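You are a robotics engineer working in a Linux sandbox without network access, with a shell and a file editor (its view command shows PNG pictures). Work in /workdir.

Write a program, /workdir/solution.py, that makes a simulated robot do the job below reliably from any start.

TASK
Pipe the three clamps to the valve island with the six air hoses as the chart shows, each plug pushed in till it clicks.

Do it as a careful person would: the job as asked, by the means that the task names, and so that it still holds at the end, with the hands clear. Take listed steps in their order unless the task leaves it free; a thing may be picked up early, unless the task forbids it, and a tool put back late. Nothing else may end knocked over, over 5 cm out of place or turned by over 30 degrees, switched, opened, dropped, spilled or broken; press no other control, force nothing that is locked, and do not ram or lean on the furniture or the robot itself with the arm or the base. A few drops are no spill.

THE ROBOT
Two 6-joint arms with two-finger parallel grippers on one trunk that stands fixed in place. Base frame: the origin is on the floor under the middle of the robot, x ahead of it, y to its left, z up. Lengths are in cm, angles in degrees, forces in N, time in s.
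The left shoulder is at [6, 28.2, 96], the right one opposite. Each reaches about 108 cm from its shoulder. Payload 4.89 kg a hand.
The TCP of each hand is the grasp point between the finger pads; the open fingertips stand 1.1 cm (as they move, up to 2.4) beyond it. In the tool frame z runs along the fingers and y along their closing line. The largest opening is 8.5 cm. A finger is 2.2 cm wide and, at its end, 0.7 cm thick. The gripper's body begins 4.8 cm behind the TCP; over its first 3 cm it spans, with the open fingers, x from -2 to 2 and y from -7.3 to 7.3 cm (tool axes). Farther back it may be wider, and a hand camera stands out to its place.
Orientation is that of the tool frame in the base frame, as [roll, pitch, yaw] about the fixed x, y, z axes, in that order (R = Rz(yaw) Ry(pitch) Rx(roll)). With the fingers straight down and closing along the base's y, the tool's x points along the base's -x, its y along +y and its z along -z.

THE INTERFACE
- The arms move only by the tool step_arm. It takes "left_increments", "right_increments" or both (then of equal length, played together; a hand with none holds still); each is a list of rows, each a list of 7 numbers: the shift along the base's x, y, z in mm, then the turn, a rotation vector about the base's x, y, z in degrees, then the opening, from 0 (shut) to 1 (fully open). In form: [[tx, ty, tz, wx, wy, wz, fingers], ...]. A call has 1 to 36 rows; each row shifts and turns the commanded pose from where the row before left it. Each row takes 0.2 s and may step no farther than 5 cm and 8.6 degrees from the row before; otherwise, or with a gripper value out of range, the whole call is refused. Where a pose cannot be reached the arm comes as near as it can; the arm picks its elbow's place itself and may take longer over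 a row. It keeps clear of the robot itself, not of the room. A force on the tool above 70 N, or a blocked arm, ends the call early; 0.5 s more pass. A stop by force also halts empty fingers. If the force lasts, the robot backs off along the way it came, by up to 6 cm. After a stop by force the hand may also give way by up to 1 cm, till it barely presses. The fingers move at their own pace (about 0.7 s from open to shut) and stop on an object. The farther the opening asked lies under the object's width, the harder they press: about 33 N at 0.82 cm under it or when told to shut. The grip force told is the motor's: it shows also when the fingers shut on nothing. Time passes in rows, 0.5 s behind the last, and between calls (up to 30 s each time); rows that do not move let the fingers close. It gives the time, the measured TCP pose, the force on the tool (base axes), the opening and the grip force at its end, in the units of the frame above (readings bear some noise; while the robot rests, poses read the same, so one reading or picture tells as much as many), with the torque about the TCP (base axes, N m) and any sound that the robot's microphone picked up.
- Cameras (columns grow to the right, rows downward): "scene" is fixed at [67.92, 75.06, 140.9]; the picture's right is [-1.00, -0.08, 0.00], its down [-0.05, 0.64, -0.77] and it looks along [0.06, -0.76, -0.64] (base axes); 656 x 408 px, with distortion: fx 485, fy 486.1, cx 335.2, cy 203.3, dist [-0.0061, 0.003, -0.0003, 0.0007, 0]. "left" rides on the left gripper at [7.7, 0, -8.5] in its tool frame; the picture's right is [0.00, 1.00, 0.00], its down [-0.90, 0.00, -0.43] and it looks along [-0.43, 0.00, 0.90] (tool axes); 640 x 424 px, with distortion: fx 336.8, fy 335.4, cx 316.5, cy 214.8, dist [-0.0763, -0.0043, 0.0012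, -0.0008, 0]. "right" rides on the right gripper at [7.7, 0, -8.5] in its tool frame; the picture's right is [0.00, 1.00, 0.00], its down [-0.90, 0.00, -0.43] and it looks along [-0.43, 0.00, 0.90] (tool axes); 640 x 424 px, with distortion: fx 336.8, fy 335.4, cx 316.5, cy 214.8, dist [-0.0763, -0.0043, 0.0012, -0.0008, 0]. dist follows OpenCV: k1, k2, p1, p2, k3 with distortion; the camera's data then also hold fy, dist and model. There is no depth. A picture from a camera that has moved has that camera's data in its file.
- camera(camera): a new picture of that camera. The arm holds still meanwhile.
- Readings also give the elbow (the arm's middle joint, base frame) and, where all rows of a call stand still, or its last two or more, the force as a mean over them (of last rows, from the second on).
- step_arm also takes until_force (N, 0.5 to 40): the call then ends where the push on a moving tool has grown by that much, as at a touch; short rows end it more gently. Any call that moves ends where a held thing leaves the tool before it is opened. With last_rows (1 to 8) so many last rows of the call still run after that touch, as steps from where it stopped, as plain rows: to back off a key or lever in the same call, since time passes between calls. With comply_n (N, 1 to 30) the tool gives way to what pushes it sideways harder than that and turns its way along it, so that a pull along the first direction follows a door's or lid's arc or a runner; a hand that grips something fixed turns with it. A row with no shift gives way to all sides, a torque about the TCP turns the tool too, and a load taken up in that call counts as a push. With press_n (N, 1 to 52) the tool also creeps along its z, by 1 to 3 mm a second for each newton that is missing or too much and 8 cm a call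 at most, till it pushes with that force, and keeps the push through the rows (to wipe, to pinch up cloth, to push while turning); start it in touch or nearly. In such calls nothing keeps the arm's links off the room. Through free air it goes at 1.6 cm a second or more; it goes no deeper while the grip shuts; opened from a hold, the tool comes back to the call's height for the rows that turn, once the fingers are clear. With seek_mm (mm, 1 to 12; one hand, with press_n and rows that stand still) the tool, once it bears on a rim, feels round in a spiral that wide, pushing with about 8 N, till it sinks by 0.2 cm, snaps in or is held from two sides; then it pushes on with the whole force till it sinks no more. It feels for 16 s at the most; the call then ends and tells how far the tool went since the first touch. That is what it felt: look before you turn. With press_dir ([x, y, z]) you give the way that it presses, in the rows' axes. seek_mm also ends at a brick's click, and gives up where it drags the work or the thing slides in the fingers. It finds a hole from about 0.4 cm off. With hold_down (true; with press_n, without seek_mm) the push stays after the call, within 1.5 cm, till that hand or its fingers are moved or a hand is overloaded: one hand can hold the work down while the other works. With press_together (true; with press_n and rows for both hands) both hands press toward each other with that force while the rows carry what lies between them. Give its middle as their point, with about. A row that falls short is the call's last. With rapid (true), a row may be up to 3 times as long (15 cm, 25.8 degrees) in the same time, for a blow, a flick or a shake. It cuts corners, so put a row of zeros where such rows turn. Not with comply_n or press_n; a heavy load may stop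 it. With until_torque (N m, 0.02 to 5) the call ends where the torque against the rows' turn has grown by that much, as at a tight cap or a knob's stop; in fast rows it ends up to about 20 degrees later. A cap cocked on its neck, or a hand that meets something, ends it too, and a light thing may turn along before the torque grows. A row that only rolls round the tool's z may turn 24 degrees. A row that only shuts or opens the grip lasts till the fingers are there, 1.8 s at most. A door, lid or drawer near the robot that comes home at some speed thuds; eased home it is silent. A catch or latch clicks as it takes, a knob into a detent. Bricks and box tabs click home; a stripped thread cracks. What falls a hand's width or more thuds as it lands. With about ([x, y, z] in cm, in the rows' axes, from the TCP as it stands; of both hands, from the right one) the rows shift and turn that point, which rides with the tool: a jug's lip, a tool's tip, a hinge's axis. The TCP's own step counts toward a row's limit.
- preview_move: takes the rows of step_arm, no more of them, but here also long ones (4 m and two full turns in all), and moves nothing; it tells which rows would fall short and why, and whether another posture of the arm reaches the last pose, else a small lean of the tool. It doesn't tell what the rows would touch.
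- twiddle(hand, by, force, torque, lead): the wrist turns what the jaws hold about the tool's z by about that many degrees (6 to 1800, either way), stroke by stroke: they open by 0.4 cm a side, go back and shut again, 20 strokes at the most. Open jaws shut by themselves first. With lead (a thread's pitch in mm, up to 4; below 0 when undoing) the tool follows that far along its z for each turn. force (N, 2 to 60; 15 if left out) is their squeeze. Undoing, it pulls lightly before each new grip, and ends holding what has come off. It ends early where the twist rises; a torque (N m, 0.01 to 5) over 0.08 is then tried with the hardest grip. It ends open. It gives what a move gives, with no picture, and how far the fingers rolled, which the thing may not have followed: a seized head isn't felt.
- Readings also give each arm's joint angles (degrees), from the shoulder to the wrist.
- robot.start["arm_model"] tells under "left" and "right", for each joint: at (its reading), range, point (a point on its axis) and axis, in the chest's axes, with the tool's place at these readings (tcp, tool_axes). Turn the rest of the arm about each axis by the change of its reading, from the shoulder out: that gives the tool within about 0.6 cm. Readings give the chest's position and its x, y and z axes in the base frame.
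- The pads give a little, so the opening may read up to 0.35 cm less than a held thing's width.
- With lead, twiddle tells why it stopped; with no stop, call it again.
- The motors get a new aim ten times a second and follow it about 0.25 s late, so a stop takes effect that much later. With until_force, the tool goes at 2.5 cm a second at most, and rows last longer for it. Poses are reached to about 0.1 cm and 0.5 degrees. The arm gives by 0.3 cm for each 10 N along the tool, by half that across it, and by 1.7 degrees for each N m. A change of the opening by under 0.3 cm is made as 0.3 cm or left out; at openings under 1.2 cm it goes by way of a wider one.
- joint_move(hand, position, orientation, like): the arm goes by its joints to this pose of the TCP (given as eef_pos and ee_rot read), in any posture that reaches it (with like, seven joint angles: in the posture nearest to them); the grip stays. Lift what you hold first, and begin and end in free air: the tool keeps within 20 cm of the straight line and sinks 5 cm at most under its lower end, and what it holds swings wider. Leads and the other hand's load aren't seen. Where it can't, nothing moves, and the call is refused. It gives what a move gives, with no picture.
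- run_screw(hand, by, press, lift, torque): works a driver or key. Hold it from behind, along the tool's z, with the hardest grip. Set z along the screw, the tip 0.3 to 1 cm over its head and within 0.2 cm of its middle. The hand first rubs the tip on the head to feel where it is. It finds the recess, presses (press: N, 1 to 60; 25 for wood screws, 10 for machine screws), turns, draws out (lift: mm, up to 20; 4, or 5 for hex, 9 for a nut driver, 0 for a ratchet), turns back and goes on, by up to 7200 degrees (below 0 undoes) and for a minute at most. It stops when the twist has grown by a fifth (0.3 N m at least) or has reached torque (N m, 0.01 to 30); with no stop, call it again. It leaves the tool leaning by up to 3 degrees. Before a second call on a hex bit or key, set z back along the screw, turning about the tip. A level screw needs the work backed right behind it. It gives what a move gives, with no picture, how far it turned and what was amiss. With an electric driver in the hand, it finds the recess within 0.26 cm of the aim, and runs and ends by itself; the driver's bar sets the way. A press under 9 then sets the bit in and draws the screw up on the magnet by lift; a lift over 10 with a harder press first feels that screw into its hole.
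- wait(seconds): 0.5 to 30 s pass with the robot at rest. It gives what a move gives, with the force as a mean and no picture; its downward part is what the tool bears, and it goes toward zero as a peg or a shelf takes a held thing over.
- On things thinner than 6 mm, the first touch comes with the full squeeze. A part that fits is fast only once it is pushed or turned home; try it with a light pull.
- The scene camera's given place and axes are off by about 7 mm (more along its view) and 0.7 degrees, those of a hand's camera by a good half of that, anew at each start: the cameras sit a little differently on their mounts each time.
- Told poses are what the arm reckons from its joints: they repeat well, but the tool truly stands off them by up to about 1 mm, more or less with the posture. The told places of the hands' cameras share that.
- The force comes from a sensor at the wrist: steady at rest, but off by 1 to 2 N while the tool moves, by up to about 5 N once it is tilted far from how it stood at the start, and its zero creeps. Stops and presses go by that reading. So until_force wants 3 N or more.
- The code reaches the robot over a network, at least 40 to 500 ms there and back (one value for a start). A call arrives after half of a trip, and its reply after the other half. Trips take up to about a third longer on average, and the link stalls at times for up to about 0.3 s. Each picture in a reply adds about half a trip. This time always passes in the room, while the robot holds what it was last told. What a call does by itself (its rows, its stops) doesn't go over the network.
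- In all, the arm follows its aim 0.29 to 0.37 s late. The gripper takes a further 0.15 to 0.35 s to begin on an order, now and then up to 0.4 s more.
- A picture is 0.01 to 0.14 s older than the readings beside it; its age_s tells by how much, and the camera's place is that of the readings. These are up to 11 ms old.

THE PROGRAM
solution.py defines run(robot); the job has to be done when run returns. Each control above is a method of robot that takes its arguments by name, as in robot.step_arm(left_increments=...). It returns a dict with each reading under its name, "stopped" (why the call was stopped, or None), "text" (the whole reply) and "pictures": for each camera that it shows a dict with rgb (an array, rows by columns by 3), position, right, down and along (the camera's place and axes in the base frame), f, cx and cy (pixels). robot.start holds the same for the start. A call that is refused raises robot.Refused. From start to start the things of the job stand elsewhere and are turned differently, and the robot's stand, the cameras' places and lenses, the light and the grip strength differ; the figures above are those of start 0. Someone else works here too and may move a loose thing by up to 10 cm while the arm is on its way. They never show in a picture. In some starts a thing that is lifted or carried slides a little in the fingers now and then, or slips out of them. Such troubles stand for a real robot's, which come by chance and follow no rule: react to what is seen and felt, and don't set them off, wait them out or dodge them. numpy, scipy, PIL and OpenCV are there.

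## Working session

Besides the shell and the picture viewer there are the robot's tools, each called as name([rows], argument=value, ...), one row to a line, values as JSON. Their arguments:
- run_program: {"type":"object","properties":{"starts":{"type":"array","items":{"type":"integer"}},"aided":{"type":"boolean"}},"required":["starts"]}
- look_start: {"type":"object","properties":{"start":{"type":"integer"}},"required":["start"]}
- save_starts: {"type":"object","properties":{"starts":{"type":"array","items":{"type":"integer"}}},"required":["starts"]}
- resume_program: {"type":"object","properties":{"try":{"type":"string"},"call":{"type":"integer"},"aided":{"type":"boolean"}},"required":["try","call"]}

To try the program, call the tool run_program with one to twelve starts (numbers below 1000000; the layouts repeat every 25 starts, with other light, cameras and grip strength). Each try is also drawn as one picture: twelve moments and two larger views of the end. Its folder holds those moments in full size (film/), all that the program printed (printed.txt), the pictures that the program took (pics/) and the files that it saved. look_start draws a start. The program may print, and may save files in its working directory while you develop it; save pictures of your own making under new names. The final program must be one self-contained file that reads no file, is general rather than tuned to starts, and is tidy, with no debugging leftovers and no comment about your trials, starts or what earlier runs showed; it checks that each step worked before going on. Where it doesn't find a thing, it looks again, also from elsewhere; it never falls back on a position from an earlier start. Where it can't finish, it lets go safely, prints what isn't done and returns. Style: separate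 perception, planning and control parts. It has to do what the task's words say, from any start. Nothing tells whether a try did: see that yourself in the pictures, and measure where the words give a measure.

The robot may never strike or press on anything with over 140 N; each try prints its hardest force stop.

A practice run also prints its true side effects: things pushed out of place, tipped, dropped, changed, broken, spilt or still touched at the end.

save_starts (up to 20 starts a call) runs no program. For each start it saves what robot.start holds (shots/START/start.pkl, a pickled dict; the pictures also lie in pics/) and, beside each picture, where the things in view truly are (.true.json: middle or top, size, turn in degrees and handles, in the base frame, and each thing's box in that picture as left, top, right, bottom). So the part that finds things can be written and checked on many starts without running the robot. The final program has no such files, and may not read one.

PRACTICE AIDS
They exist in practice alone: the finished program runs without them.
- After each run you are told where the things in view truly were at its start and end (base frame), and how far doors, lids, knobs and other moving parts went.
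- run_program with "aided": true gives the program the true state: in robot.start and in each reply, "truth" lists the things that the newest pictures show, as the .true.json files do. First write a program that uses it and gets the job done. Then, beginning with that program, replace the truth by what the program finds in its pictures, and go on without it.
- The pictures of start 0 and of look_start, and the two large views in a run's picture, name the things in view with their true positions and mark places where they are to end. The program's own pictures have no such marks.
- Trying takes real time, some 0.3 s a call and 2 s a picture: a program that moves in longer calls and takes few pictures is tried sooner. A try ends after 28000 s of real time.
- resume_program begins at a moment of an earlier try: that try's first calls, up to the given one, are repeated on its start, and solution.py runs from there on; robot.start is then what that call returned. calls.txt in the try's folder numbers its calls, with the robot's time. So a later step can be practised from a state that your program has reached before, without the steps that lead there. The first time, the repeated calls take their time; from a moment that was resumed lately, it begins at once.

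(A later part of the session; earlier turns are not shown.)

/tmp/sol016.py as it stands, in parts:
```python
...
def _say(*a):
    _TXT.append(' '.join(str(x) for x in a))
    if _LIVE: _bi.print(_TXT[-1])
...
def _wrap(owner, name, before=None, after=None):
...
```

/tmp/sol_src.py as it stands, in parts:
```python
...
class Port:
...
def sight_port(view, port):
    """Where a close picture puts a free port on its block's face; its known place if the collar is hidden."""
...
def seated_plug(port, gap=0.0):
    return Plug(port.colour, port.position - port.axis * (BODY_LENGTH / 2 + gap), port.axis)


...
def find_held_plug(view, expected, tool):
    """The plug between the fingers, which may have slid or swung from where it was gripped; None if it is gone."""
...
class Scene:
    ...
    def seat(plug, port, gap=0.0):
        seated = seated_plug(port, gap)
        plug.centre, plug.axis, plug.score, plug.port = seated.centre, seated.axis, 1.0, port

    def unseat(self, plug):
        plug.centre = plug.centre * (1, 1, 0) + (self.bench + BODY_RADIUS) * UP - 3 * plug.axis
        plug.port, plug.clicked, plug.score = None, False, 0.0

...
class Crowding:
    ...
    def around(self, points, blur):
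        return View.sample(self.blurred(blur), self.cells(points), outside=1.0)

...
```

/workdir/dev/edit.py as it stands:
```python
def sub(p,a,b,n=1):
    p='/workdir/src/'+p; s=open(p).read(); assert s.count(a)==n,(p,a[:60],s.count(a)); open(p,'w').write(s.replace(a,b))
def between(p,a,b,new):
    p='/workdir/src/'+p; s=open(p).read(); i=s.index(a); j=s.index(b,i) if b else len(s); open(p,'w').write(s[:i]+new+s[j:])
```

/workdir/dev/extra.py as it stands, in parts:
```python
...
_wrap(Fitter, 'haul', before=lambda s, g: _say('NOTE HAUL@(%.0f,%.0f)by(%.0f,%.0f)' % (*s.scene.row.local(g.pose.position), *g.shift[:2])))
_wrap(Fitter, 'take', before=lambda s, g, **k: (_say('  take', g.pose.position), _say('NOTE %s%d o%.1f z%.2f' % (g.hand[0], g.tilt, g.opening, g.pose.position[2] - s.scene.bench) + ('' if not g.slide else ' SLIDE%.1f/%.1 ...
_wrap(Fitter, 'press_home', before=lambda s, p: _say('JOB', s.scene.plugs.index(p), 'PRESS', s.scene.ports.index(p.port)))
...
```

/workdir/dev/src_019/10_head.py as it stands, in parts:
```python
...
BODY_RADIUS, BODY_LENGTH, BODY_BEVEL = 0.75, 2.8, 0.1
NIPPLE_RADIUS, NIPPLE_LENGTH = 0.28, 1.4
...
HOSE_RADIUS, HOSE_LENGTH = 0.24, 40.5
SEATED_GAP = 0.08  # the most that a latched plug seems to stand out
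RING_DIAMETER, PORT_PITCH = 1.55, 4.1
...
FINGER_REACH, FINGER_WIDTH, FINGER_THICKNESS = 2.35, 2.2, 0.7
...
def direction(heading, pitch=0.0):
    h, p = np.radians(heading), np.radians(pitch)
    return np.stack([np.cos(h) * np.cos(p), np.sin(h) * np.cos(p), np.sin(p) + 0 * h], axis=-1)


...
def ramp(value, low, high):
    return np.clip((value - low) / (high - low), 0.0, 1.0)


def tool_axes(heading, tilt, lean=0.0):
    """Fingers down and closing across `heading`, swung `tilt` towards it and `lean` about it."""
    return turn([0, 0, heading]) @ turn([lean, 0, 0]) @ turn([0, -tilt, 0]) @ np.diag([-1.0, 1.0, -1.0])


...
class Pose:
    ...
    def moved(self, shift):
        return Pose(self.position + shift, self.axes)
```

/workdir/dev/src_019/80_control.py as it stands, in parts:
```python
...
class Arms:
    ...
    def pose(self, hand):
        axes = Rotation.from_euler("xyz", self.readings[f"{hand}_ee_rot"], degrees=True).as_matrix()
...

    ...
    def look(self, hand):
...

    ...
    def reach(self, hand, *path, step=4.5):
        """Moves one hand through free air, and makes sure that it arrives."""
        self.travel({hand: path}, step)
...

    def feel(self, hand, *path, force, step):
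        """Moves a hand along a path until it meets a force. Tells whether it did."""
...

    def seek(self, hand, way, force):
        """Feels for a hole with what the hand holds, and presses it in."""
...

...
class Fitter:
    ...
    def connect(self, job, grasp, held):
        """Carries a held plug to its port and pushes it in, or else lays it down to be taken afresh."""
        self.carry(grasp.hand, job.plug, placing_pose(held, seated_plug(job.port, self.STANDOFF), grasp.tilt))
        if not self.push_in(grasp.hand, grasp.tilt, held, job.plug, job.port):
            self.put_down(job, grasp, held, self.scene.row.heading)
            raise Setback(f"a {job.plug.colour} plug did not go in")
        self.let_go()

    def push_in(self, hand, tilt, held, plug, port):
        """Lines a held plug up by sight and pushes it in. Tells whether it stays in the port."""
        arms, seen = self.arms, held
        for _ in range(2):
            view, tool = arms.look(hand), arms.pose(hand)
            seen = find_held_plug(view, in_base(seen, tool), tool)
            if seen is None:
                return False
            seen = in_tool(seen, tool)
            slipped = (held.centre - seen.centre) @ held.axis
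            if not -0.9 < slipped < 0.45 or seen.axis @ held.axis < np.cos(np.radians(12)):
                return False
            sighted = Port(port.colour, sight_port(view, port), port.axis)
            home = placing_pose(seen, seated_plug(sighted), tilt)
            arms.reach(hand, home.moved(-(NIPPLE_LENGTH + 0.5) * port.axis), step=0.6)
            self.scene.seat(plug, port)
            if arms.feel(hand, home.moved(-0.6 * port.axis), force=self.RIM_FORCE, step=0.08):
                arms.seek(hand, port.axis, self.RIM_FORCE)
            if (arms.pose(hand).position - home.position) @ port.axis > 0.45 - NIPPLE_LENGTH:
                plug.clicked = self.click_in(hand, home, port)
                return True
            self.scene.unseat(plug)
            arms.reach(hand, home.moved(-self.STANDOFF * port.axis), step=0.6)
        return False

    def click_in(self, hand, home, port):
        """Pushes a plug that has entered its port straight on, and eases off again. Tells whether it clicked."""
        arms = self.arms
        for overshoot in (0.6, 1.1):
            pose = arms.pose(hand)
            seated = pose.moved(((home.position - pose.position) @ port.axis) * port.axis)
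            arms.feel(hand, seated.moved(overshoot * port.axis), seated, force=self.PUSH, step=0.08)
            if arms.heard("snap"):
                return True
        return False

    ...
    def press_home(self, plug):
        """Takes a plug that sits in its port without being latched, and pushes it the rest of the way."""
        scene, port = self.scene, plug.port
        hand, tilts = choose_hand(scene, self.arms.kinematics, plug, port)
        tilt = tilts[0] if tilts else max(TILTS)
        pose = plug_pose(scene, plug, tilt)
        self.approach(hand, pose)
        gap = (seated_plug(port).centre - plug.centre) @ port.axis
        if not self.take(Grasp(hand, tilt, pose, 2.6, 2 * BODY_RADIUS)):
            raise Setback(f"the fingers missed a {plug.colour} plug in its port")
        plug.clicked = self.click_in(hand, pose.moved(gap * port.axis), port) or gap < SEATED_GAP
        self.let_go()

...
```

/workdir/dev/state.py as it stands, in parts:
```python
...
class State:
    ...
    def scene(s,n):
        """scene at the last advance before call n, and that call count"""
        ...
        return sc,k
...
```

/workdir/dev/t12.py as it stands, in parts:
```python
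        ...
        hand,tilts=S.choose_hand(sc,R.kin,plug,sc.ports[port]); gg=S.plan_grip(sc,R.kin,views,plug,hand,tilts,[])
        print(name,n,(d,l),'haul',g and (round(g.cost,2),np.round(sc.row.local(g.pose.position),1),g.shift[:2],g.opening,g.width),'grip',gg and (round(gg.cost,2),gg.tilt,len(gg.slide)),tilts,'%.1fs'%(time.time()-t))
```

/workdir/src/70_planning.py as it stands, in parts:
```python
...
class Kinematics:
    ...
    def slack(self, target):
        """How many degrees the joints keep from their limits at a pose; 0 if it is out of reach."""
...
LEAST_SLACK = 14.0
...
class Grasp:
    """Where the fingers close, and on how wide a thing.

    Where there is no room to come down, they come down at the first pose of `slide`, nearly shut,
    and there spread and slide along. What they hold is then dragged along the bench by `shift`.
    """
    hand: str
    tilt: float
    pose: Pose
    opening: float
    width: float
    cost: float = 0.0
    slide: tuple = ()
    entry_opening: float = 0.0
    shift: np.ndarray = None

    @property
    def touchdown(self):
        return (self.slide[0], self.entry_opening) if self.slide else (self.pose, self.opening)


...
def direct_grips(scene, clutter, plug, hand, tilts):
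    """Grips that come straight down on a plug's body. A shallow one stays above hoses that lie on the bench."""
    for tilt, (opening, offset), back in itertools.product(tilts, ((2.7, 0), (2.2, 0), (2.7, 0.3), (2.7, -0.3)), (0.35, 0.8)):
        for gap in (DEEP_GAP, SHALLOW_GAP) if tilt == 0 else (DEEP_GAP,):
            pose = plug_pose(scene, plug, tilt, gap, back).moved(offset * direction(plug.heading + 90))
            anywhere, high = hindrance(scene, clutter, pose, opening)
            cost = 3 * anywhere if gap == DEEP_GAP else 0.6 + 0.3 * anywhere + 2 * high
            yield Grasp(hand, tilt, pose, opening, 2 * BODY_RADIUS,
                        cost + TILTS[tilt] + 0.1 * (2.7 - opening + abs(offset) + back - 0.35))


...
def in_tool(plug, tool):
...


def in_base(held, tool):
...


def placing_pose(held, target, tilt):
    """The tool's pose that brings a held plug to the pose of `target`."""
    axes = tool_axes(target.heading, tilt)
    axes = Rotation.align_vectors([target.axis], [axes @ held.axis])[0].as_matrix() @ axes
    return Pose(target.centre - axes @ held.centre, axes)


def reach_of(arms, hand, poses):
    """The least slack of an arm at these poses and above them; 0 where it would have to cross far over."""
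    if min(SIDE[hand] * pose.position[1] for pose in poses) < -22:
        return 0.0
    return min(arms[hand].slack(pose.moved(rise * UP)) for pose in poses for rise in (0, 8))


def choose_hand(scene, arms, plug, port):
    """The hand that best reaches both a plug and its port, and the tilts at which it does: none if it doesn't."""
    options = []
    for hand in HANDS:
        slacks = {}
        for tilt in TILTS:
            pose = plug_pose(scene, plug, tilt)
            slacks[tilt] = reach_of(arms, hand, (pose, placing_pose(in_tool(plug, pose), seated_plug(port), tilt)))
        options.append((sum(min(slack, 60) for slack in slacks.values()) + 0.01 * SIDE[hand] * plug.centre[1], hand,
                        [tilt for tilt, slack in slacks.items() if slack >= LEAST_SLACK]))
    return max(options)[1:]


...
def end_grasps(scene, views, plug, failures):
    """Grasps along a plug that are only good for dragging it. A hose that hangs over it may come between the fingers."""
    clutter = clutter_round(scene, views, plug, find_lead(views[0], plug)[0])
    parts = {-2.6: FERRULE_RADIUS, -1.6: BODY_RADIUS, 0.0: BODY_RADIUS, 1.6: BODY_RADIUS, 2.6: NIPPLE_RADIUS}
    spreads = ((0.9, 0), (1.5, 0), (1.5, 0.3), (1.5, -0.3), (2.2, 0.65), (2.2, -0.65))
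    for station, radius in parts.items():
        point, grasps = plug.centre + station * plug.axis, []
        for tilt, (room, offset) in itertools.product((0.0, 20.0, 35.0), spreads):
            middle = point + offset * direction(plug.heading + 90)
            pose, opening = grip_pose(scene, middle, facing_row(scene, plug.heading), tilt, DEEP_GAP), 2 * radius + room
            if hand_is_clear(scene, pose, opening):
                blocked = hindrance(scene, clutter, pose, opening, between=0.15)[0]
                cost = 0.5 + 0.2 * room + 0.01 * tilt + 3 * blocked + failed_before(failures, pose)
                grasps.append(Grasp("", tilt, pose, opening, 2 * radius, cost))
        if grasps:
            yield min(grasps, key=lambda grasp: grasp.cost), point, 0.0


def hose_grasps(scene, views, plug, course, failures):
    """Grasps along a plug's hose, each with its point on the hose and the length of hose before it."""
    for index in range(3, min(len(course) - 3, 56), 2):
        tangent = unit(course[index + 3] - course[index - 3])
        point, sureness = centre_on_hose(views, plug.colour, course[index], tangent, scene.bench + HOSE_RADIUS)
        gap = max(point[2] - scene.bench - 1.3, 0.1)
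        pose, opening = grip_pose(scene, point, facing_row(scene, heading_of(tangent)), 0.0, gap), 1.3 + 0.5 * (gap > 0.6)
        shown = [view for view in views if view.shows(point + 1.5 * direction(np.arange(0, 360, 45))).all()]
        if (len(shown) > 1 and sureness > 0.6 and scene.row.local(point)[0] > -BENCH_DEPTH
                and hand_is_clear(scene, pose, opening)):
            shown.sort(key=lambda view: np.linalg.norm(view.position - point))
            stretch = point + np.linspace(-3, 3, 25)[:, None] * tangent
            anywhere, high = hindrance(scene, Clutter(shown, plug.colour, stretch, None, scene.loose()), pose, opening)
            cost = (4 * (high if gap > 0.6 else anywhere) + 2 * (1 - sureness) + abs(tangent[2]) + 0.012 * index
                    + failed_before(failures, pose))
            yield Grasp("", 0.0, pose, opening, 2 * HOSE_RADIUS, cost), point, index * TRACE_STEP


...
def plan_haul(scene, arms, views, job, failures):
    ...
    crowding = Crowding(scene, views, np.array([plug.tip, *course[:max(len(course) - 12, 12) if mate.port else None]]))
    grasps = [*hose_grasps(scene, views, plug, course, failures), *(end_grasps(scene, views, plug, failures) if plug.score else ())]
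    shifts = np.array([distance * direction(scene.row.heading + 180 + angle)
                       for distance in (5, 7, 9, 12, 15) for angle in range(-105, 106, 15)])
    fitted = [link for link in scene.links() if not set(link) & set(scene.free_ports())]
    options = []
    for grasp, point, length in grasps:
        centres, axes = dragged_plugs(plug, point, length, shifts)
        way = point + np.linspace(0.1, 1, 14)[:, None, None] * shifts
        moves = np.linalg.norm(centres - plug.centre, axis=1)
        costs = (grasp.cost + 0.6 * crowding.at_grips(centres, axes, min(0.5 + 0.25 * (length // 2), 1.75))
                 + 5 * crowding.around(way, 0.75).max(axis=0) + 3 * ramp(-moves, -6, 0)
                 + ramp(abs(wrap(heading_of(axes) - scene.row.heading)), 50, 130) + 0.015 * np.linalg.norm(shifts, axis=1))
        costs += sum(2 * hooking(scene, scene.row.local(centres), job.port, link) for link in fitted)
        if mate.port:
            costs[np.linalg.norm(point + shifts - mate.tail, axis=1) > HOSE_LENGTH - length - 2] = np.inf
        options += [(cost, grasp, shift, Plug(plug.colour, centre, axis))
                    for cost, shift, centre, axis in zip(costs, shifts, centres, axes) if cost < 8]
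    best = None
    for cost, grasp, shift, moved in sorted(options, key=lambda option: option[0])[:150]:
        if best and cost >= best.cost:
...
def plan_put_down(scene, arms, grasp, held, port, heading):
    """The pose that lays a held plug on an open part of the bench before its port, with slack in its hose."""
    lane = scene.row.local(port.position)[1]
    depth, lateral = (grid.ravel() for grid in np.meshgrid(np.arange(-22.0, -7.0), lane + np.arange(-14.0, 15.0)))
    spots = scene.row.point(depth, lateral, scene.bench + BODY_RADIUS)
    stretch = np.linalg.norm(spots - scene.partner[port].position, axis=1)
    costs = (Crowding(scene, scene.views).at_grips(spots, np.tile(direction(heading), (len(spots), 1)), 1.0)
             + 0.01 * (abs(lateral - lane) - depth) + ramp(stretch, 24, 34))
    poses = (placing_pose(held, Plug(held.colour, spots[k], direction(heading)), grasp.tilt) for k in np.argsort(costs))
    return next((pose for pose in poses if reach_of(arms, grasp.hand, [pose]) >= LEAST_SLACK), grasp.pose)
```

View /workdir/v/a.png

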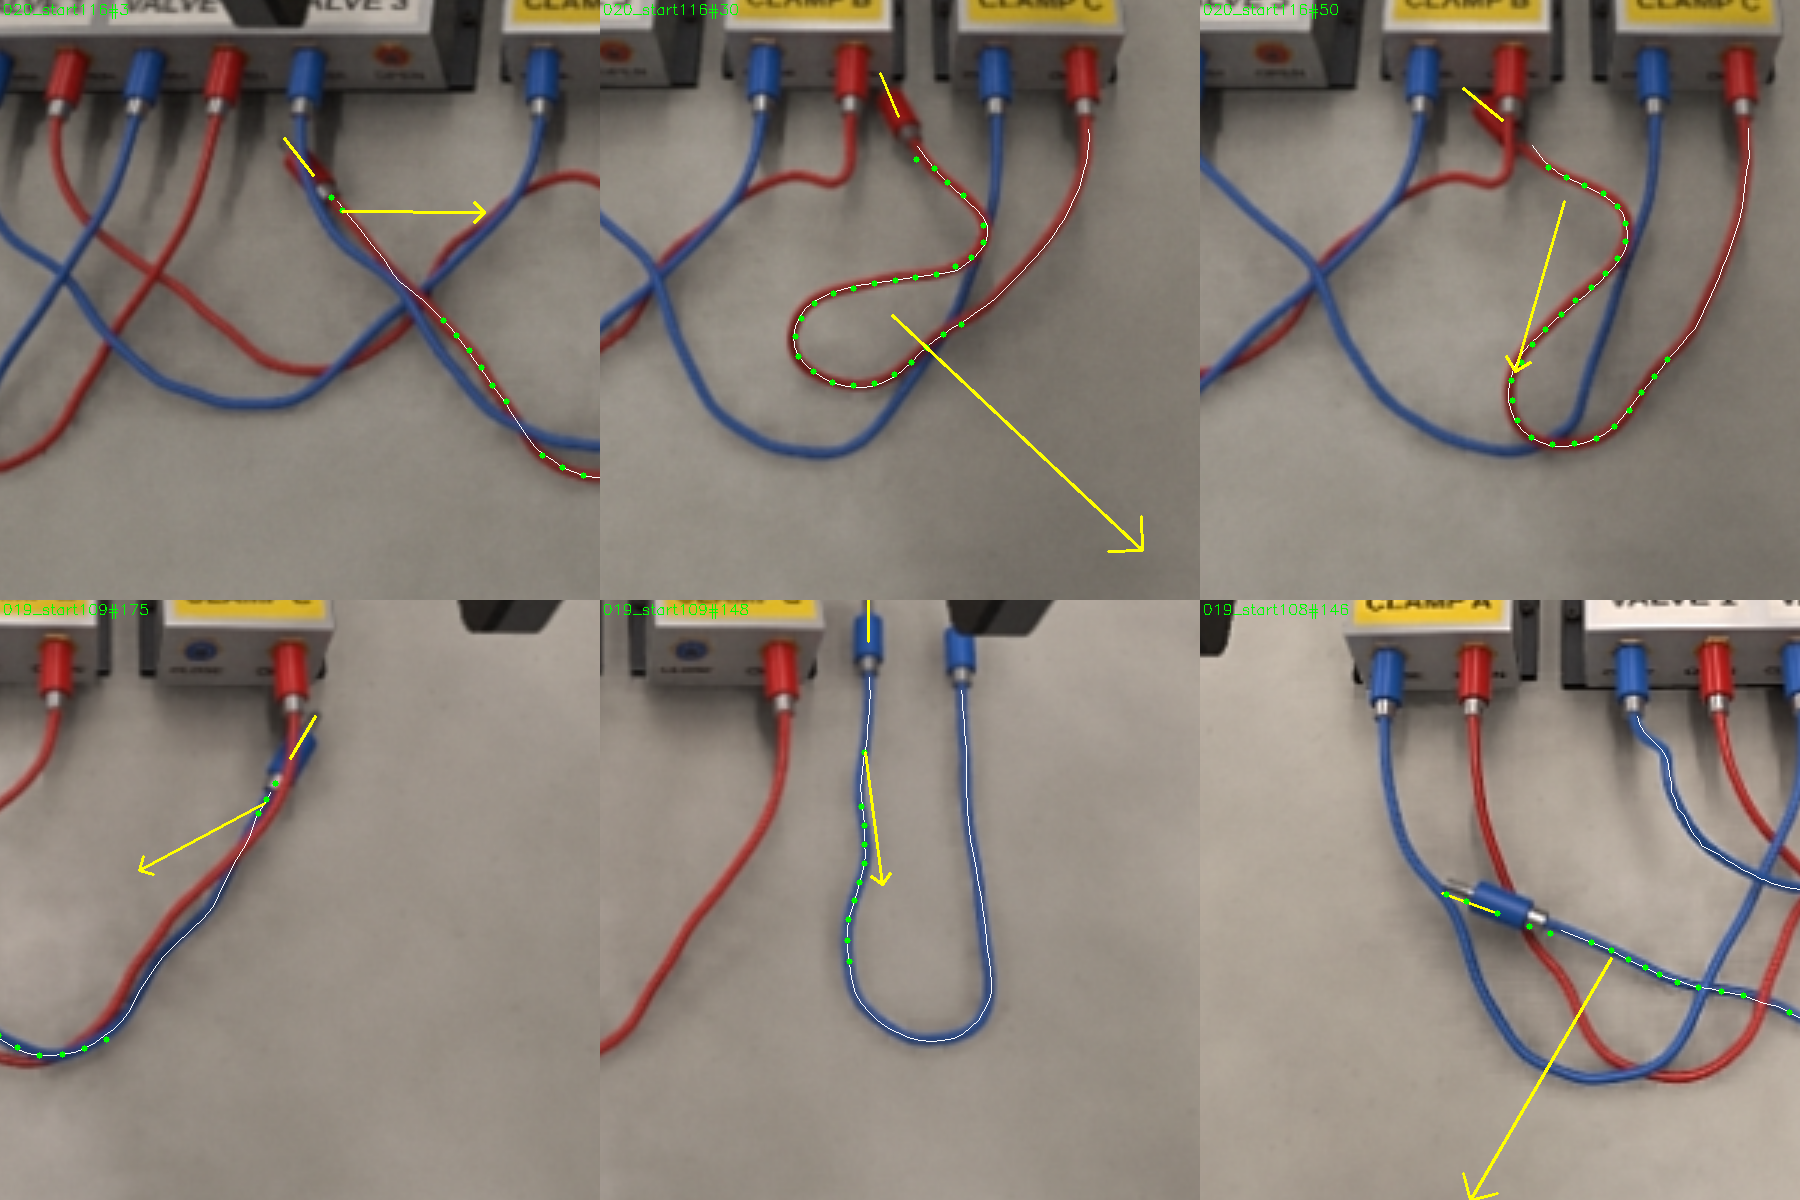

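```bash
cd /workdir/dev && python3 - <<'E'
from edit import *
f='70_planning.py'
sub(f,"abs(tangent[2]) + 0.012 * index","abs(tangent[2]) + 0.02 * index")
sub(f,'''        way = point + np.linspace(0.1, 1, 14)[:, None, None] * shifts
''','''        shares = np.linspace(0.1, 1, 14)[:, None, None]
        way, plug_way = point + shares * shifts, plug.centre + shares[4:] * (centres - plug.centre)
''')
sub(f,'''                 + 5 * crowding.around(way, 0.75).max(axis=0) + 3 * ramp(-moves, -6, 0)
''','''                 + 5 * crowding.around(way, 0.75).max(axis=0) + crowding.around(plug_way, 0.75).max(axis=0)
                 + 3 * ramp(-moves, -6, 0)
''')
between(f,'def placing_pose(','def reach_of(','''def tilt_of(held):
    """How far the fingers are swung towards the nose of the plug that they hold."""
    return np.degrees(np.arcsin(held.axis[2]))


def nose_room(held):
    """How far the body of a held plug stands out in front of the fingers."""
    return BODY_LENGTH / 2 + (held.centre - (-FINGER_WIDTH / 2, 0, FINGER_REACH)) @ held.axis


def placing_pose(held, target):
    """The tool's pose that brings a held plug to the pose of `target`."""
    axes = tool_axes(target.heading, tilt_of(held))
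    axes = Rotation.align_vectors([target.axis], [axes @ held.axis])[0].as_matrix() @ axes
    return Pose(target.centre - axes @ held.centre, axes)


def plan_seating(arm, held, port):
    """The tool's pose that seats a held plug; None if the plug has slid or swung too far in the fingers."""
    home = placing_pose(held, seated_plug(port))
    usable = -6 < tilt_of(held) < 42 and 0.15 - LATCH_TRAVEL < nose_room(held) < 1.8
    return home if usable and arm.slack(home) >= LEAST_SLACK / 2 else None


''')
sub(f,"placing_pose(in_tool(plug, pose), seated_plug(port), tilt)","placing_pose(in_tool(plug, pose), seated_plug(port))")
sub(f,"direction(heading)), grasp.tilt) for k","direction(heading))) for k")
sub(f,"+ 0.01 * (abs(lateral - lane) - depth)","+ 0.03 * (abs(lateral - lane) - depth)")
sub(f,"    hand: str\n    tilt: float\n","    hand: str\n")
sub(f,"Grasp(hand, tilt, pose,","Grasp(hand, pose,",2)
sub(f,'Grasp("", tilt, pose,','Grasp("", pose,')
sub(f,'Grasp("", 0.0, pose,','Grasp("", pose,')
sub('10_head.py',"SEATED_GAP = 0.08 ","LATCH_TRAVEL = 0.6  # the last part of a plug's way into its port, which needs the firm push\nSEATED_GAP = 0.08 ")
f='80_control.py'
sub(f,"seated_plug(job.port, self.STANDOFF), grasp.tilt))","seated_plug(job.port, self.STANDOFF)))")
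sub(f,"self.push_in(grasp.hand, grasp.tilt, held,","self.push_in(grasp.hand, held,")
sub(f,"Grasp(hand, tilt, pose, 2.6","Grasp(hand, pose, 2.6")
between(f,'    def push_in(','    def click_in(','''    def push_in(self, hand, held, plug, port):
        """Lines a held plug up by sight and pushes it in. Tells whether it stays in the port.

        If the fingers are in the way of the last push, the plug is left unlatched, to be gripped afresh.
        """
        arms = self.arms
        for _ in range(2):
            view, tool = arms.look(hand), arms.pose(hand)
            seen = find_held_plug(view, in_base(held, tool), tool)
            if seen is None:
                return False
            held = in_tool(seen, tool)
            home = plan_seating(arms.kinematics[hand], held, Port(port.colour, sight_port(view, port), port.axis))
            if home is None:
                return False
            arms.reach(hand, home.moved(-(NIPPLE_LENGTH + 0.5) * port.axis), step=0.6)
            self.scene.seat(plug, port)
            if arms.feel(hand, home.moved(-LATCH_TRAVEL * port.axis), force=self.RIM_FORCE, step=0.08):
                arms.seek(hand, port.axis, self.RIM_FORCE)
            if (arms.pose(hand).position - home.position) @ port.axis > 0.45 - NIPPLE_LENGTH:
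                plug.clicked = nose_room(held) > 0.17 and self.click_in(hand, home, port)
                return True
            self.scene.unseat(plug)
            arms.reach(hand, home.moved(-self.STANDOFF * port.axis), step=0.6)
        return False

''')
E
sed -i "s/(g.hand\[0\], g.tilt, /(g.hand[0], np.degrees(np.arccos(min(1, -g.pose.axes[2, 2]))) + 0.01, /" extra.py
sed -i "s/g.tilt/np.degrees(np.arccos(min(1,-g.pose.axes[2,2])))+.01/; s/gnp\./np./" t10.py; sed -i 's/gg.tilt,//' t12.py
cat >> extra.py <<'E'
_wrap(_G, 'plan_seating', after=lambda r, a, h, p: _say('NOTE room%.2f' % nose_room(h) + ('' if r else ' BADHOLD t%.0f' % tilt_of(h))))
E
python3 mkresume.py 6 019_start116:241; ./build.sh; cat brief.py
```

```text
019_start116 resume at call 238 time 629.2
2011 solution.py
# brief.py [-a] GLOB.. : one line per job; without -a, clean jobs are only counted
import sys,glob,re
ALL='-a' in sys.argv
for d in sorted(sum((glob.glob('/workdir/runs/%s'%a) for a in sys.argv[1:] if a!='-a'),[])):
    out=[]; cur=''; clean=0; head=''; n=''
    def flush():
        global cur,clean
        if cur:
            if cur.split()[1]=='seats' and not ALL:
                g=[float(x) for x in re.findall(r'g(-?\d\.\d+)',cur)]; cur=re.sub(r' g-?\d\.\d+','',cur)+' n%d %.2f..%.2f'%(len(g),min(g+[9]),max(g+[-9]))
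            if not ALL and re.fullmatch(r'\S+ \d+ \S+ \d+ c0.[0-2]\d \S+ \S+ z2.[5-8]\d held p-?\d s\S+ -?0.[0-2]\d,-?0.[0-2]\d,-?0.[0-2]\d SNAP',cur) and 'z2.8' not in cur: clean+=1; out.append('.'+cur.split()[3])
            else: out.append('\n'+cur[:300]+' ')
        cur=''
    for l in open(d+'/log.txt'):
        l=l.rstrip(); w=l.split()
        if not w: continue
        if w[0].startswith('#'):
            n=w[0]
            if 'seek_mm' in l:
                m=re.search(r'(\[[^[]*\])[^[]*$',l); cur+=' seek%s'%(m.group(1).replace(' ','') if m else '')
            if "'until_force': 4.5" in l and 'stopped' in l: cur+=' SNAG'
            if "'until_force': 30" in l and 'snap' not in l: cur+=' NOSNAP'
            if "'until_force': 6" in l and 'stopped' in l: cur+=' GUARD'
            for k in('snap','pop','thud'):
                if k in l.replace('stopped',''): cur+=' '+k.upper()
        elif w[0]=='JOB': flush(); cur=n+' '+' '.join(w[1:4])
        elif w[0]=='PRINT': cur+=' !! '+' '.join(w[1:]).replace('Looking again: ','').replace('All six hoses are fitted as the chart shows.','DONE')[:90]
        elif w[0]=='NOTE': cur+=' '+' '.join(w[1:])
        elif w[0] in('real','bench','chart'): head+=' '+l
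        elif w[0]=='CRASH': head+=' CRASH '+open(d+'/log.txt').read().split('CRASH')[1][-500:]
    flush(); print('=====',d[14:],head); print(''.join(out).strip('\n'))
```

resume_program(try="019_start116", call=238)

```text
start 116: the program ran to its end; ended at 710 s after 33 calls; force stops 0; side effects: none; picture: runs/022_start116/film.png
truly, at the start (base frame, cm): blue air hose middle [62.8, 27.1, 74.3]; blue hose plug middle [75.0, 24.0, 74.7], turned -115.0 degrees; blue hose plug middle [73.0, 19.6, 74.7], turned -115.0 degrees; red air hose middle [71.7, 4.1, 74.3]; red hose plug middle [79.9, 13.2, 74.7], turned -58.0 degrees; red hose plug middle [83.4, 9.4, 74.7], turned -53.0 degrees; red air hose middle [71.0, -5.0, 74.7]; red hose plug middle [82.7, -1.0, 74.7], turned 113.0 degrees; red hose plug middle [82.5, -6.3, 74.8], turned 77.0 degrees; blue air hose middle [69.6, -10.3, 74.3]; blue hose plug middle [82.1, -8.5, 74.7], turned -93.0 degrees; blue hose plug middle [81.8, -13.3, 74.7], turned -93.0 degrees; red air hose middle [70.7, -30.8, 74.6]; red hose plug middle [77.8, -20.6, 74.8], turned -48.0 degrees; red hose plug middle [81.5, -24.0, 74.8], turned -49.0 degrees; blue air hose middle [73.9, -29.0, 74.3]
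truly, at the end (base frame, cm): blue air hose middle [76.2, 12.7, 76.2]; blue hose plug middle [87.6, 22.6, 78.0], turned -90.0 degrees; blue hose plug middle [87.5, 3.0, 78.0], turned -90.0 degrees; red air hose middle [76.2, 8.8, 75.9]; red hose plug middle [87.6, 18.4, 78.0], turned -90.0 degrees; red hose plug middle [87.5, -1.0, 78.0], turned -90.0 degrees; red air hose middle [79.1, -7.0, 76.0]; red hose plug middle [87.5, -20.6, 78.0], turned 89.0 degrees; red hose plug middle [87.5, 7.0, 78.0], turned 91.0 degrees; blue air hose middle [77.5, -2.9, 76.3]; blue hose plug middle [87.5, 11.0, 78.0], turned -90.0 degrees; blue hose plug middle [87.5, -16.4, 78.0], turned -90.0 degrees; red air hose middle [76.8, -19.7, 76.6]; red hose plug middle [87.5, -31.6, 78.0], turned 90.0 degrees; red hose plug middle [87.5, -9.0, 78.0], turned 90.0 degrees; blue air hose middle [76.8, -17.6, 76.5]
PRINT All six hoses are fitted as the chart shows. | real 181 cpu 4 calls 33
```

```bash
cd /workdir; python3 dev/brief.py -a '022_*' | cut -c1-250; rm dev/extra2.py; cat src/30_ports.py src/35_chart.py; dev/build.sh final; python3 -m pyflakes solution.py 2>&1 | head; awk 'length>120{print FILENAME":"FNR": "length}' src/*.py
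```

```text
===== 022_start116  real 181 cpu 4 calls 33
#3 6 r(-4.6,-0.3,h43) 7 nogrip nogrip nogrip haul1.78 HAUL@(-6,-2)by(0,-7) r20 o2.4 z2.78 BACK7.0 
#15 6 r(-1.9,-5.5,h35) 7 c0.08 r15 o2.7 z2.75 BACK0.5 held p-10 s0.96 0.22,-0.09,0.02 room1.30 NOSNAP SNAP 
#32 seats g-0.09 g-0.11 g-0.12 g-0.11 g-0.13 g-0.09 g-0.13 g-0.16 g-0.10 g-0.11 g-0.11 g-0.09 !! DONE 
# ---- ports ---------------------------------------------------------------------------

@dataclass
class Ring:
    """A round patch of colour in a picture, which may be the collar of a port."""
    view: View
    colour: str
    pixel: np.ndarray
    span: float

    def fits(self, point):
        diameter = self.span * np.linalg.norm(point - self.view.position)
        return 0.65 < diameter / RING_DIAMETER < 1.4


@dataclass(eq=False)
class Port:
    colour: str
    position: np.ndarray
    axis: np.ndarray = None


def find_rings(view):
    rings = []
    height, width = view.rgb.shape[:2]
    for colour, level in (("blue", 0.2), ("red", 0.3)):
        tint = view.tint[colour]
        outlines = cv2.findContours((tint > level).astype(np.uint8), cv2.RETR_EXTERNAL, cv2.CHAIN_APPROX_NONE)[0]
        for outline in outlines:
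            x, y, w, h = cv2.boundingRect(outline)
            if min(w, h) < 5 or max(w, h) > 70 or min(x, y, width - x - w, height - y - h) < 4:
                continue
            window = np.s_[y - 3:y + h + 3, x - 3:x + w + 3]
            disc = np.zeros((h + 6, w + 6), np.uint8)
            cv2.drawContours(disc, [outline], 0, 1, cv2.FILLED, offset=(3 - x, 3 - y))
            shape = cv2.moments(disc)
            small, large = np.linalg.eigvalsh([[shape["mu20"], shape["mu11"]], [shape["mu11"], shape["mu02"]]])
            roundness = shape["m00"] ** 2 / (4 * np.pi * np.sqrt(max(small * large, 1e-9)))
            if roundness < 0.95 or large > 7 * small or view.hidden[window].any():
                continue
            soft = ramp(tint[window], level - 0.08, level + 0.08) * cv2.dilate(disc, np.ones((3, 3), np.uint8))
            mass = cv2.moments(np.maximum(soft, cv2.erode(disc, np.ones((3, 3), np.uint8))).astype(np.float32))
            pixel = np.array([mass["m10"], mass["m01"]]) / mass["m00"] + (x - 3, y - 3)
            rays = view.local_rays(outline[:, 0])
            span = np.linalg.norm(rays[:, None] - rays[None], axis=-1).max() + 0.7 / view.focal[0]
            rings.append(Ring(view, colour, pixel, span))
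    return rings


def meeting_point(first, second):
    """Where the rays to two rings pass closest, and by how much they miss."""
    rays = np.array([ring.view.rays(ring.pixel) for ring in (first, second)])
    origins = np.array([ring.view.position for ring in (first, second)])
    ranges = np.linalg.lstsq(rays.T * (1, -1), origins[1] - origins[0], rcond=None)[0]
    ends = origins + np.maximum(ranges, 0)[:, None] * rays
    return ends.mean(axis=0), np.linalg.norm(ends[0] - ends[1])


def find_port_row(rings):
    """The longest level row of rings that two views of one camera agree on: its middle and direction."""
    points, colours = [], []
    for first, second in itertools.combinations(rings, 2):
        if first.colour == second.colour and first.view.hand == second.view.hand and first.view is not second.view:
            point, miss = meeting_point(first, second)
            parallax = np.linalg.norm(unit(point - first.view.position) - unit(point - second.view.position))
            if miss < 0.6 and parallax > 0.15 and first.fits(point) and second.fits(point):
                points.append(point)
                colours.append(first.colour)
    points, colours, best = np.array(points), np.array(colours), []
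    for a, b in itertools.combinations(range(len(points)), 2):
        along = (points[b] - points[a]) * (1, 1, 0)
        if np.linalg.norm(along) < 7 or abs(unit(along)[1]) < 0.7:
            continue
        offsets = points - (points[a] + points[b]) / 2
        near = np.linalg.norm(np.cross(offsets, unit(along)), axis=1) < 1.3
        blue, red = points[near & (colours == "blue")], points[near & (colours == "red")]
        paired = abs(np.linalg.norm(blue[:, None] - red[None], axis=-1) - PORT_PITCH) < 0.8
        row = [*blue[paired.any(axis=1)], *red[paired.any(axis=0)]]
        best = max(best, row, key=len)
    if len(best) < 5:
        return None
    best = np.array(best)
    slope = np.polyfit(best[:, 1], best[:, 0], 1)[0]
    across = unit(np.array([slope, 1.0, 0.0]))
    middle = best.mean(axis=0)
    reach = (best - middle) @ across
    return middle + across * (reach.max() + reach.min()) / 2, across


def gather_ports(rings, middle, across, slack):
    """Group the rings that lie on the row into ports, from left to right, each with its sightings."""
    sightings = []
    for ring in rings:
        ray, origin = ring.view.rays(ring.pixel), ring.view.position
        reach, place = np.linalg.lstsq(np.array([ray, -across]).T, middle - origin, rcond=None)[0]
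        point = middle + place * across
        if reach > 0 and np.linalg.norm(origin + reach * ray - point) < slack and ring.fits(point):
            sightings.append((place, ring))
    ports = []
    for colour in COLOURS:
        own = sorted((s for s in sightings if s[1].colour == colour), key=lambda s: s[0])
        breaks = np.flatnonzero(np.diff([place for place, _ in own]) > 2.0) + 1
        for group in np.split(np.arange(len(own)), breaks):
            if len(group) >= 2:
                place = np.median([own[k][0] for k in group])
                ports.append((Port(colour, middle + place * across), [own[k][1] for k in group]))
    return sorted(ports, key=lambda entry: -entry[0].position @ across)


def adjust_ports_and_mounts(gathered, mounts):
    """Bundle adjustment: refines the ports' places and each camera's seat on its hand, in place."""
    rings = [ring for _, seen in gathered for ring in seen]
    views = list({id(ring.view): ring.view for ring in rings}.values())
    port_of = np.array([k for k, (_, seen) in enumerate(gathered) for _ in seen])
    view_of = np.array([views.index(ring.view) for ring in rings])
    hand_of = np.array([HANDS.index(ring.view.hand) for ring in rings])
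    rays = np.array([ring.view.local_rays(ring.pixel) for ring in rings])
    origins = np.array([ring.view.told_position for ring in rings])
    axes = np.array([ring.view.told_axes for ring in rings])
    count = len(gathered)

    def unpack(x):
        return x[:12].reshape(2, 6), x[12:12 + 3 * count].reshape(-1, 3), x[12 + 3 * count:].reshape(-1, 3)

    def misfit(x):
        seats, places, wander = unpack(x)
        local = np.einsum("nij,ni->nj", axes, places[port_of] - origins - wander[view_of]) - seats[hand_of, :3]
        local = np.einsum("nij,ni->nj", turn(seats[:, 3:])[hand_of], local)
        error = (unit(local) - rays) / 0.0007
        error /= (1 + (error ** 2).sum(axis=1, keepdims=True) / 4) ** 0.35
        spread = places - places.mean(axis=0)
        off_line = spread[:, 0] - spread[:, 1] * (spread[:, 0] @ spread[:, 1]) / (spread[:, 1] @ spread[:, 1])
        return np.concatenate([error.ravel(), seats.ravel() / 0.4, wander.ravel() / 0.04,
                               spread[:, 2] / 0.05, off_line / 0.1])

    start = np.concatenate([mounts[hand] for hand in HANDS] + [port.position for port, _ in gathered]
                           + [np.zeros(3 * len(views))])
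    seats, places, _ = unpack(least_squares(misfit, start, method="lm", ftol=1e-4, x_scale=0.1).x)
    for hand, seat in zip(HANDS, seats):
        mounts[hand][:] = seat
    across = unit(np.array([np.polyfit(places[:, 1], places[:, 0], 1)[0], 1.0, 0.0]))
    for (port, _), place in zip(gathered, places):
        port.position, port.axis = place, np.cross(across, UP)
    return places.mean(axis=0), across


def locate_ports(views, mounts):
    """All ports that the views show, from left to right; calibrates the cameras on the way."""
    rings = [ring for view in views for ring in find_rings(view)]
    row = find_port_row(rings)
    if row is None:
        return []
    for slack in (1.4, 0.4):
        gathered = gather_ports(rings, *row, slack)
        if len(gathered) < 4:
            return []
        row = adjust_ports_and_mounts(gathered, mounts)
    return [port for port, _ in gathered]


def find_fall(profiles, steps, level):
    """Along each profile, the step nearest to zero at which it falls below `level`, and whether it does."""
    falls = (profiles[:, :-1] >= level) & (profiles[:, 1:] < level)
    index = np.argmin(np.where(falls, abs(steps[:-1]), np.inf), axis=1)
    rows = np.arange(len(profiles))
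    inner, outer = profiles[rows, index], profiles[rows, index + 1]
    return steps[index] + (steps[1] - steps[0]) * (inner - level) / np.maximum(inner - outer, 1e-6), falls.any(axis=1)


def sight_port(view, port):
    """Where a close picture puts a free port on its block's face; its known place if the collar is hidden."""
    angles = np.linspace(0, 2 * np.pi, 32, endpoint=False)
    plane = np.array([np.cross(UP, port.axis), UP])
    outward = np.column_stack([np.cos(angles), np.sin(angles)])
    steps = np.linspace(-0.3, 0.3, 31)
    shift = np.zeros(2)
    for _ in range(2):
        lines = port.position + (shift + outward[:, None] * (RING_DIAMETER / 2 + steps)[:, None]) @ plane
        profiles = view.at(view.tint[port.colour], lines)
        inside, outside = np.percentile(profiles[:, :12], 80), max(np.median(profiles[:, 22:]), 0.0)
        offsets, found = find_fall(profiles, steps, (inside + outside) / 2)
        if found.sum() < 14 or inside - outside < 0.12:
            return port.position
        fit = least_squares(lambda x: np.append(outward[found] @ x[:2] + x[2] - offsets[found], x[2] / 2),
                            np.zeros(3), loss="cauchy", f_scale=0.03)
        shift += fit.x[:2]
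    return port.position + shift @ plane


# ---- chart and labels ----------------------------------------------------------------

PRINT_STEP = 0.07
CHART_LEAN = 35.0


@dataclass(eq=False)
class Label:
    """The name on a block: its ink, whether it is on yellow as a clamp's is, and the ports that it stands over."""
    ink: np.ndarray
    on_yellow: bool
    ports: tuple


def rectangle(middle, right, down, width, height):
    """The points of a rectangle in space, row by row."""
    columns, rows = np.meshgrid(np.arange(-width / 2, width / 2, PRINT_STEP), np.arange(-height / 2, height / 2, PRINT_STEP))
    return middle + columns[..., None] * right + rows[..., None] * down


def ink_at(view, points):
    """How much darker than its ground the picture is at a grid of points."""
    grey = view.at(view.rgb.max(axis=2).astype(np.float32), points)
    ground = cv2.morphologyEx(grey, cv2.MORPH_CLOSE, np.ones((15, 15), np.uint8))
    return cv2.GaussianBlur(1 - (grey + 1) / (ground + 1), (0, 0), 1.0)


def read_label(views, row, ports):
    """The label over a pair of ports, from the sharpest picture that shows it."""
    middle = (ports[0].position + ports[1].position) / 2 + LABEL_PLACE[0] * row.axis + LABEL_PLACE[1] * UP
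    points = rectangle(middle, -row.across, -row.axis, *LABEL_SIZE)
    views = [view for view in views if view.shows(points[::3, ::3]).all()]
    if not views:
        return None
    view = min(views, key=lambda view: ((view.position - middle) ** 2).sum() / (view.position - middle)[2])
    return Label(ink_at(view, points), view.at(view.tint["yellow"], points).mean() > 0.25, ports)


def find_names(chart, labels):
    """Where the chart prints names like those on these labels, from the top down, each as a map from label to chart."""
    pattern = np.mean([label.ink for label in labels], axis=0)
    scales = np.geomspace(1.1, 2.0, 17)
    scores = np.full((len(scales), *chart.shape), -1.0)
    for score, scale in zip(scores, scales):
        match = cv2.matchTemplate(chart, cv2.resize(pattern, None, fx=scale, fy=scale), cv2.TM_CCOEFF_NORMED)
        score[:match.shape[0], :match.shape[1]] = match
    maps = []
    for _ in labels:
        k, y, x = np.unravel_index(scores.argmax(), scores.shape)
        maps.append(np.array([[scales[k], 0, x], [0, scales[k], y]], np.float32))
        scores[:, max(y - 2 * len(pattern), 0):y + 2 * len(pattern)] = -1
    return sorted(maps, key=lambda warp: warp[1, 2])


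def last_letter_likeness(chart, warp, label):
    """Lays a label over a name in the chart, and tells how well their last letters agree."""
    criteria = (cv2.TERM_CRITERIA_COUNT | cv2.TERM_CRITERIA_EPS, 25, 1e-4)
    try:
        warp = cv2.findTransformECC(label.ink, chart, warp.copy(), cv2.MOTION_AFFINE, criteria, None, 3)[1]
    except cv2.error:
        return 0.0
    name = cv2.warpAffine(chart, warp, label.ink.shape[::-1], flags=cv2.INTER_LINEAR | cv2.WARP_INVERSE_MAP)
    last = np.s_[:, int(0.8 * name.shape[1]):]
    return np.corrcoef(name[last].ravel(), label.ink[last].ravel())[0, 1]


def read_column(chart, labels):
    """The labels in the order in which the chart lists them; None if that is not clear."""
    scores = np.array([[last_letter_likeness(chart, warp, label) for label in labels]
                       for warp in find_names(chart, labels)])
    orders = sorted(itertools.permutations(range(len(labels))), key=lambda order: -np.trace(scores[:, order]))
    best, second = (np.diag(scores[:, order]) for order in orders[:2])
    return [labels[k] for k in orders[0]] if best.min() > 0.6 and best.sum() - second.sum() > 0.1 else None


def read_piping(chart_view, label_views, row, ports):
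    """The port that each port must be joined to; None if the pictures do not tell."""
    labels = [read_label(label_views, row, pair) for pair in zip(ports[::2], ports[1::2])]
    if None in labels or 2 * sum(label.on_yellow for label in labels) != len(labels):
        return None
    down = -direction(row.heading, 90 - CHART_LEAN)
    chart = ink_at(chart_view, rectangle(row.origin + 15 * row.axis - 13 * down, -row.across, down, 66, 34))
    valves, clamps = (read_column(chart, [label for label in labels if label.on_yellow == yellow])
                      for yellow in (False, True))
    if valves is None or clamps is None:
        return None
    links = [(a, b) for valve, clamp in zip(valves, clamps)
             for a in valve.ports for b in clamp.ports if a.colour == b.colour]
    return dict(links + [link[::-1] for link in links])
1957 solution.py
python3.13: No module named pyflakes
src/20_view.py:97: 129
src/35_chart.py:17: 125
src/40_plugs.py:122: 122
src/50_hoses.py:105: 125
src/50_hoses.py:106: 124
src/50_hoses.py:108: 131
src/60_scene.py:167: 123
src/70_planning.py:102: 121
src/70_planning.py:194: 130
src/70_planning.py:220: 125
src/70_planning.py:225: 126
src/70_planning.py:244: 123
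src/70_planning.py:262: 125
src/70_planning.py:353: 124
src/70_planning.py:369: 121
src/70_planning.py:392: 122
src/70_planning.py:421: 132
src/70_planning.py:434: 123
src/80_control.py:83: 121
src/80_control.py:196: 126
src/80_control.py:236: 127
src/80_control.py:247: 121
```

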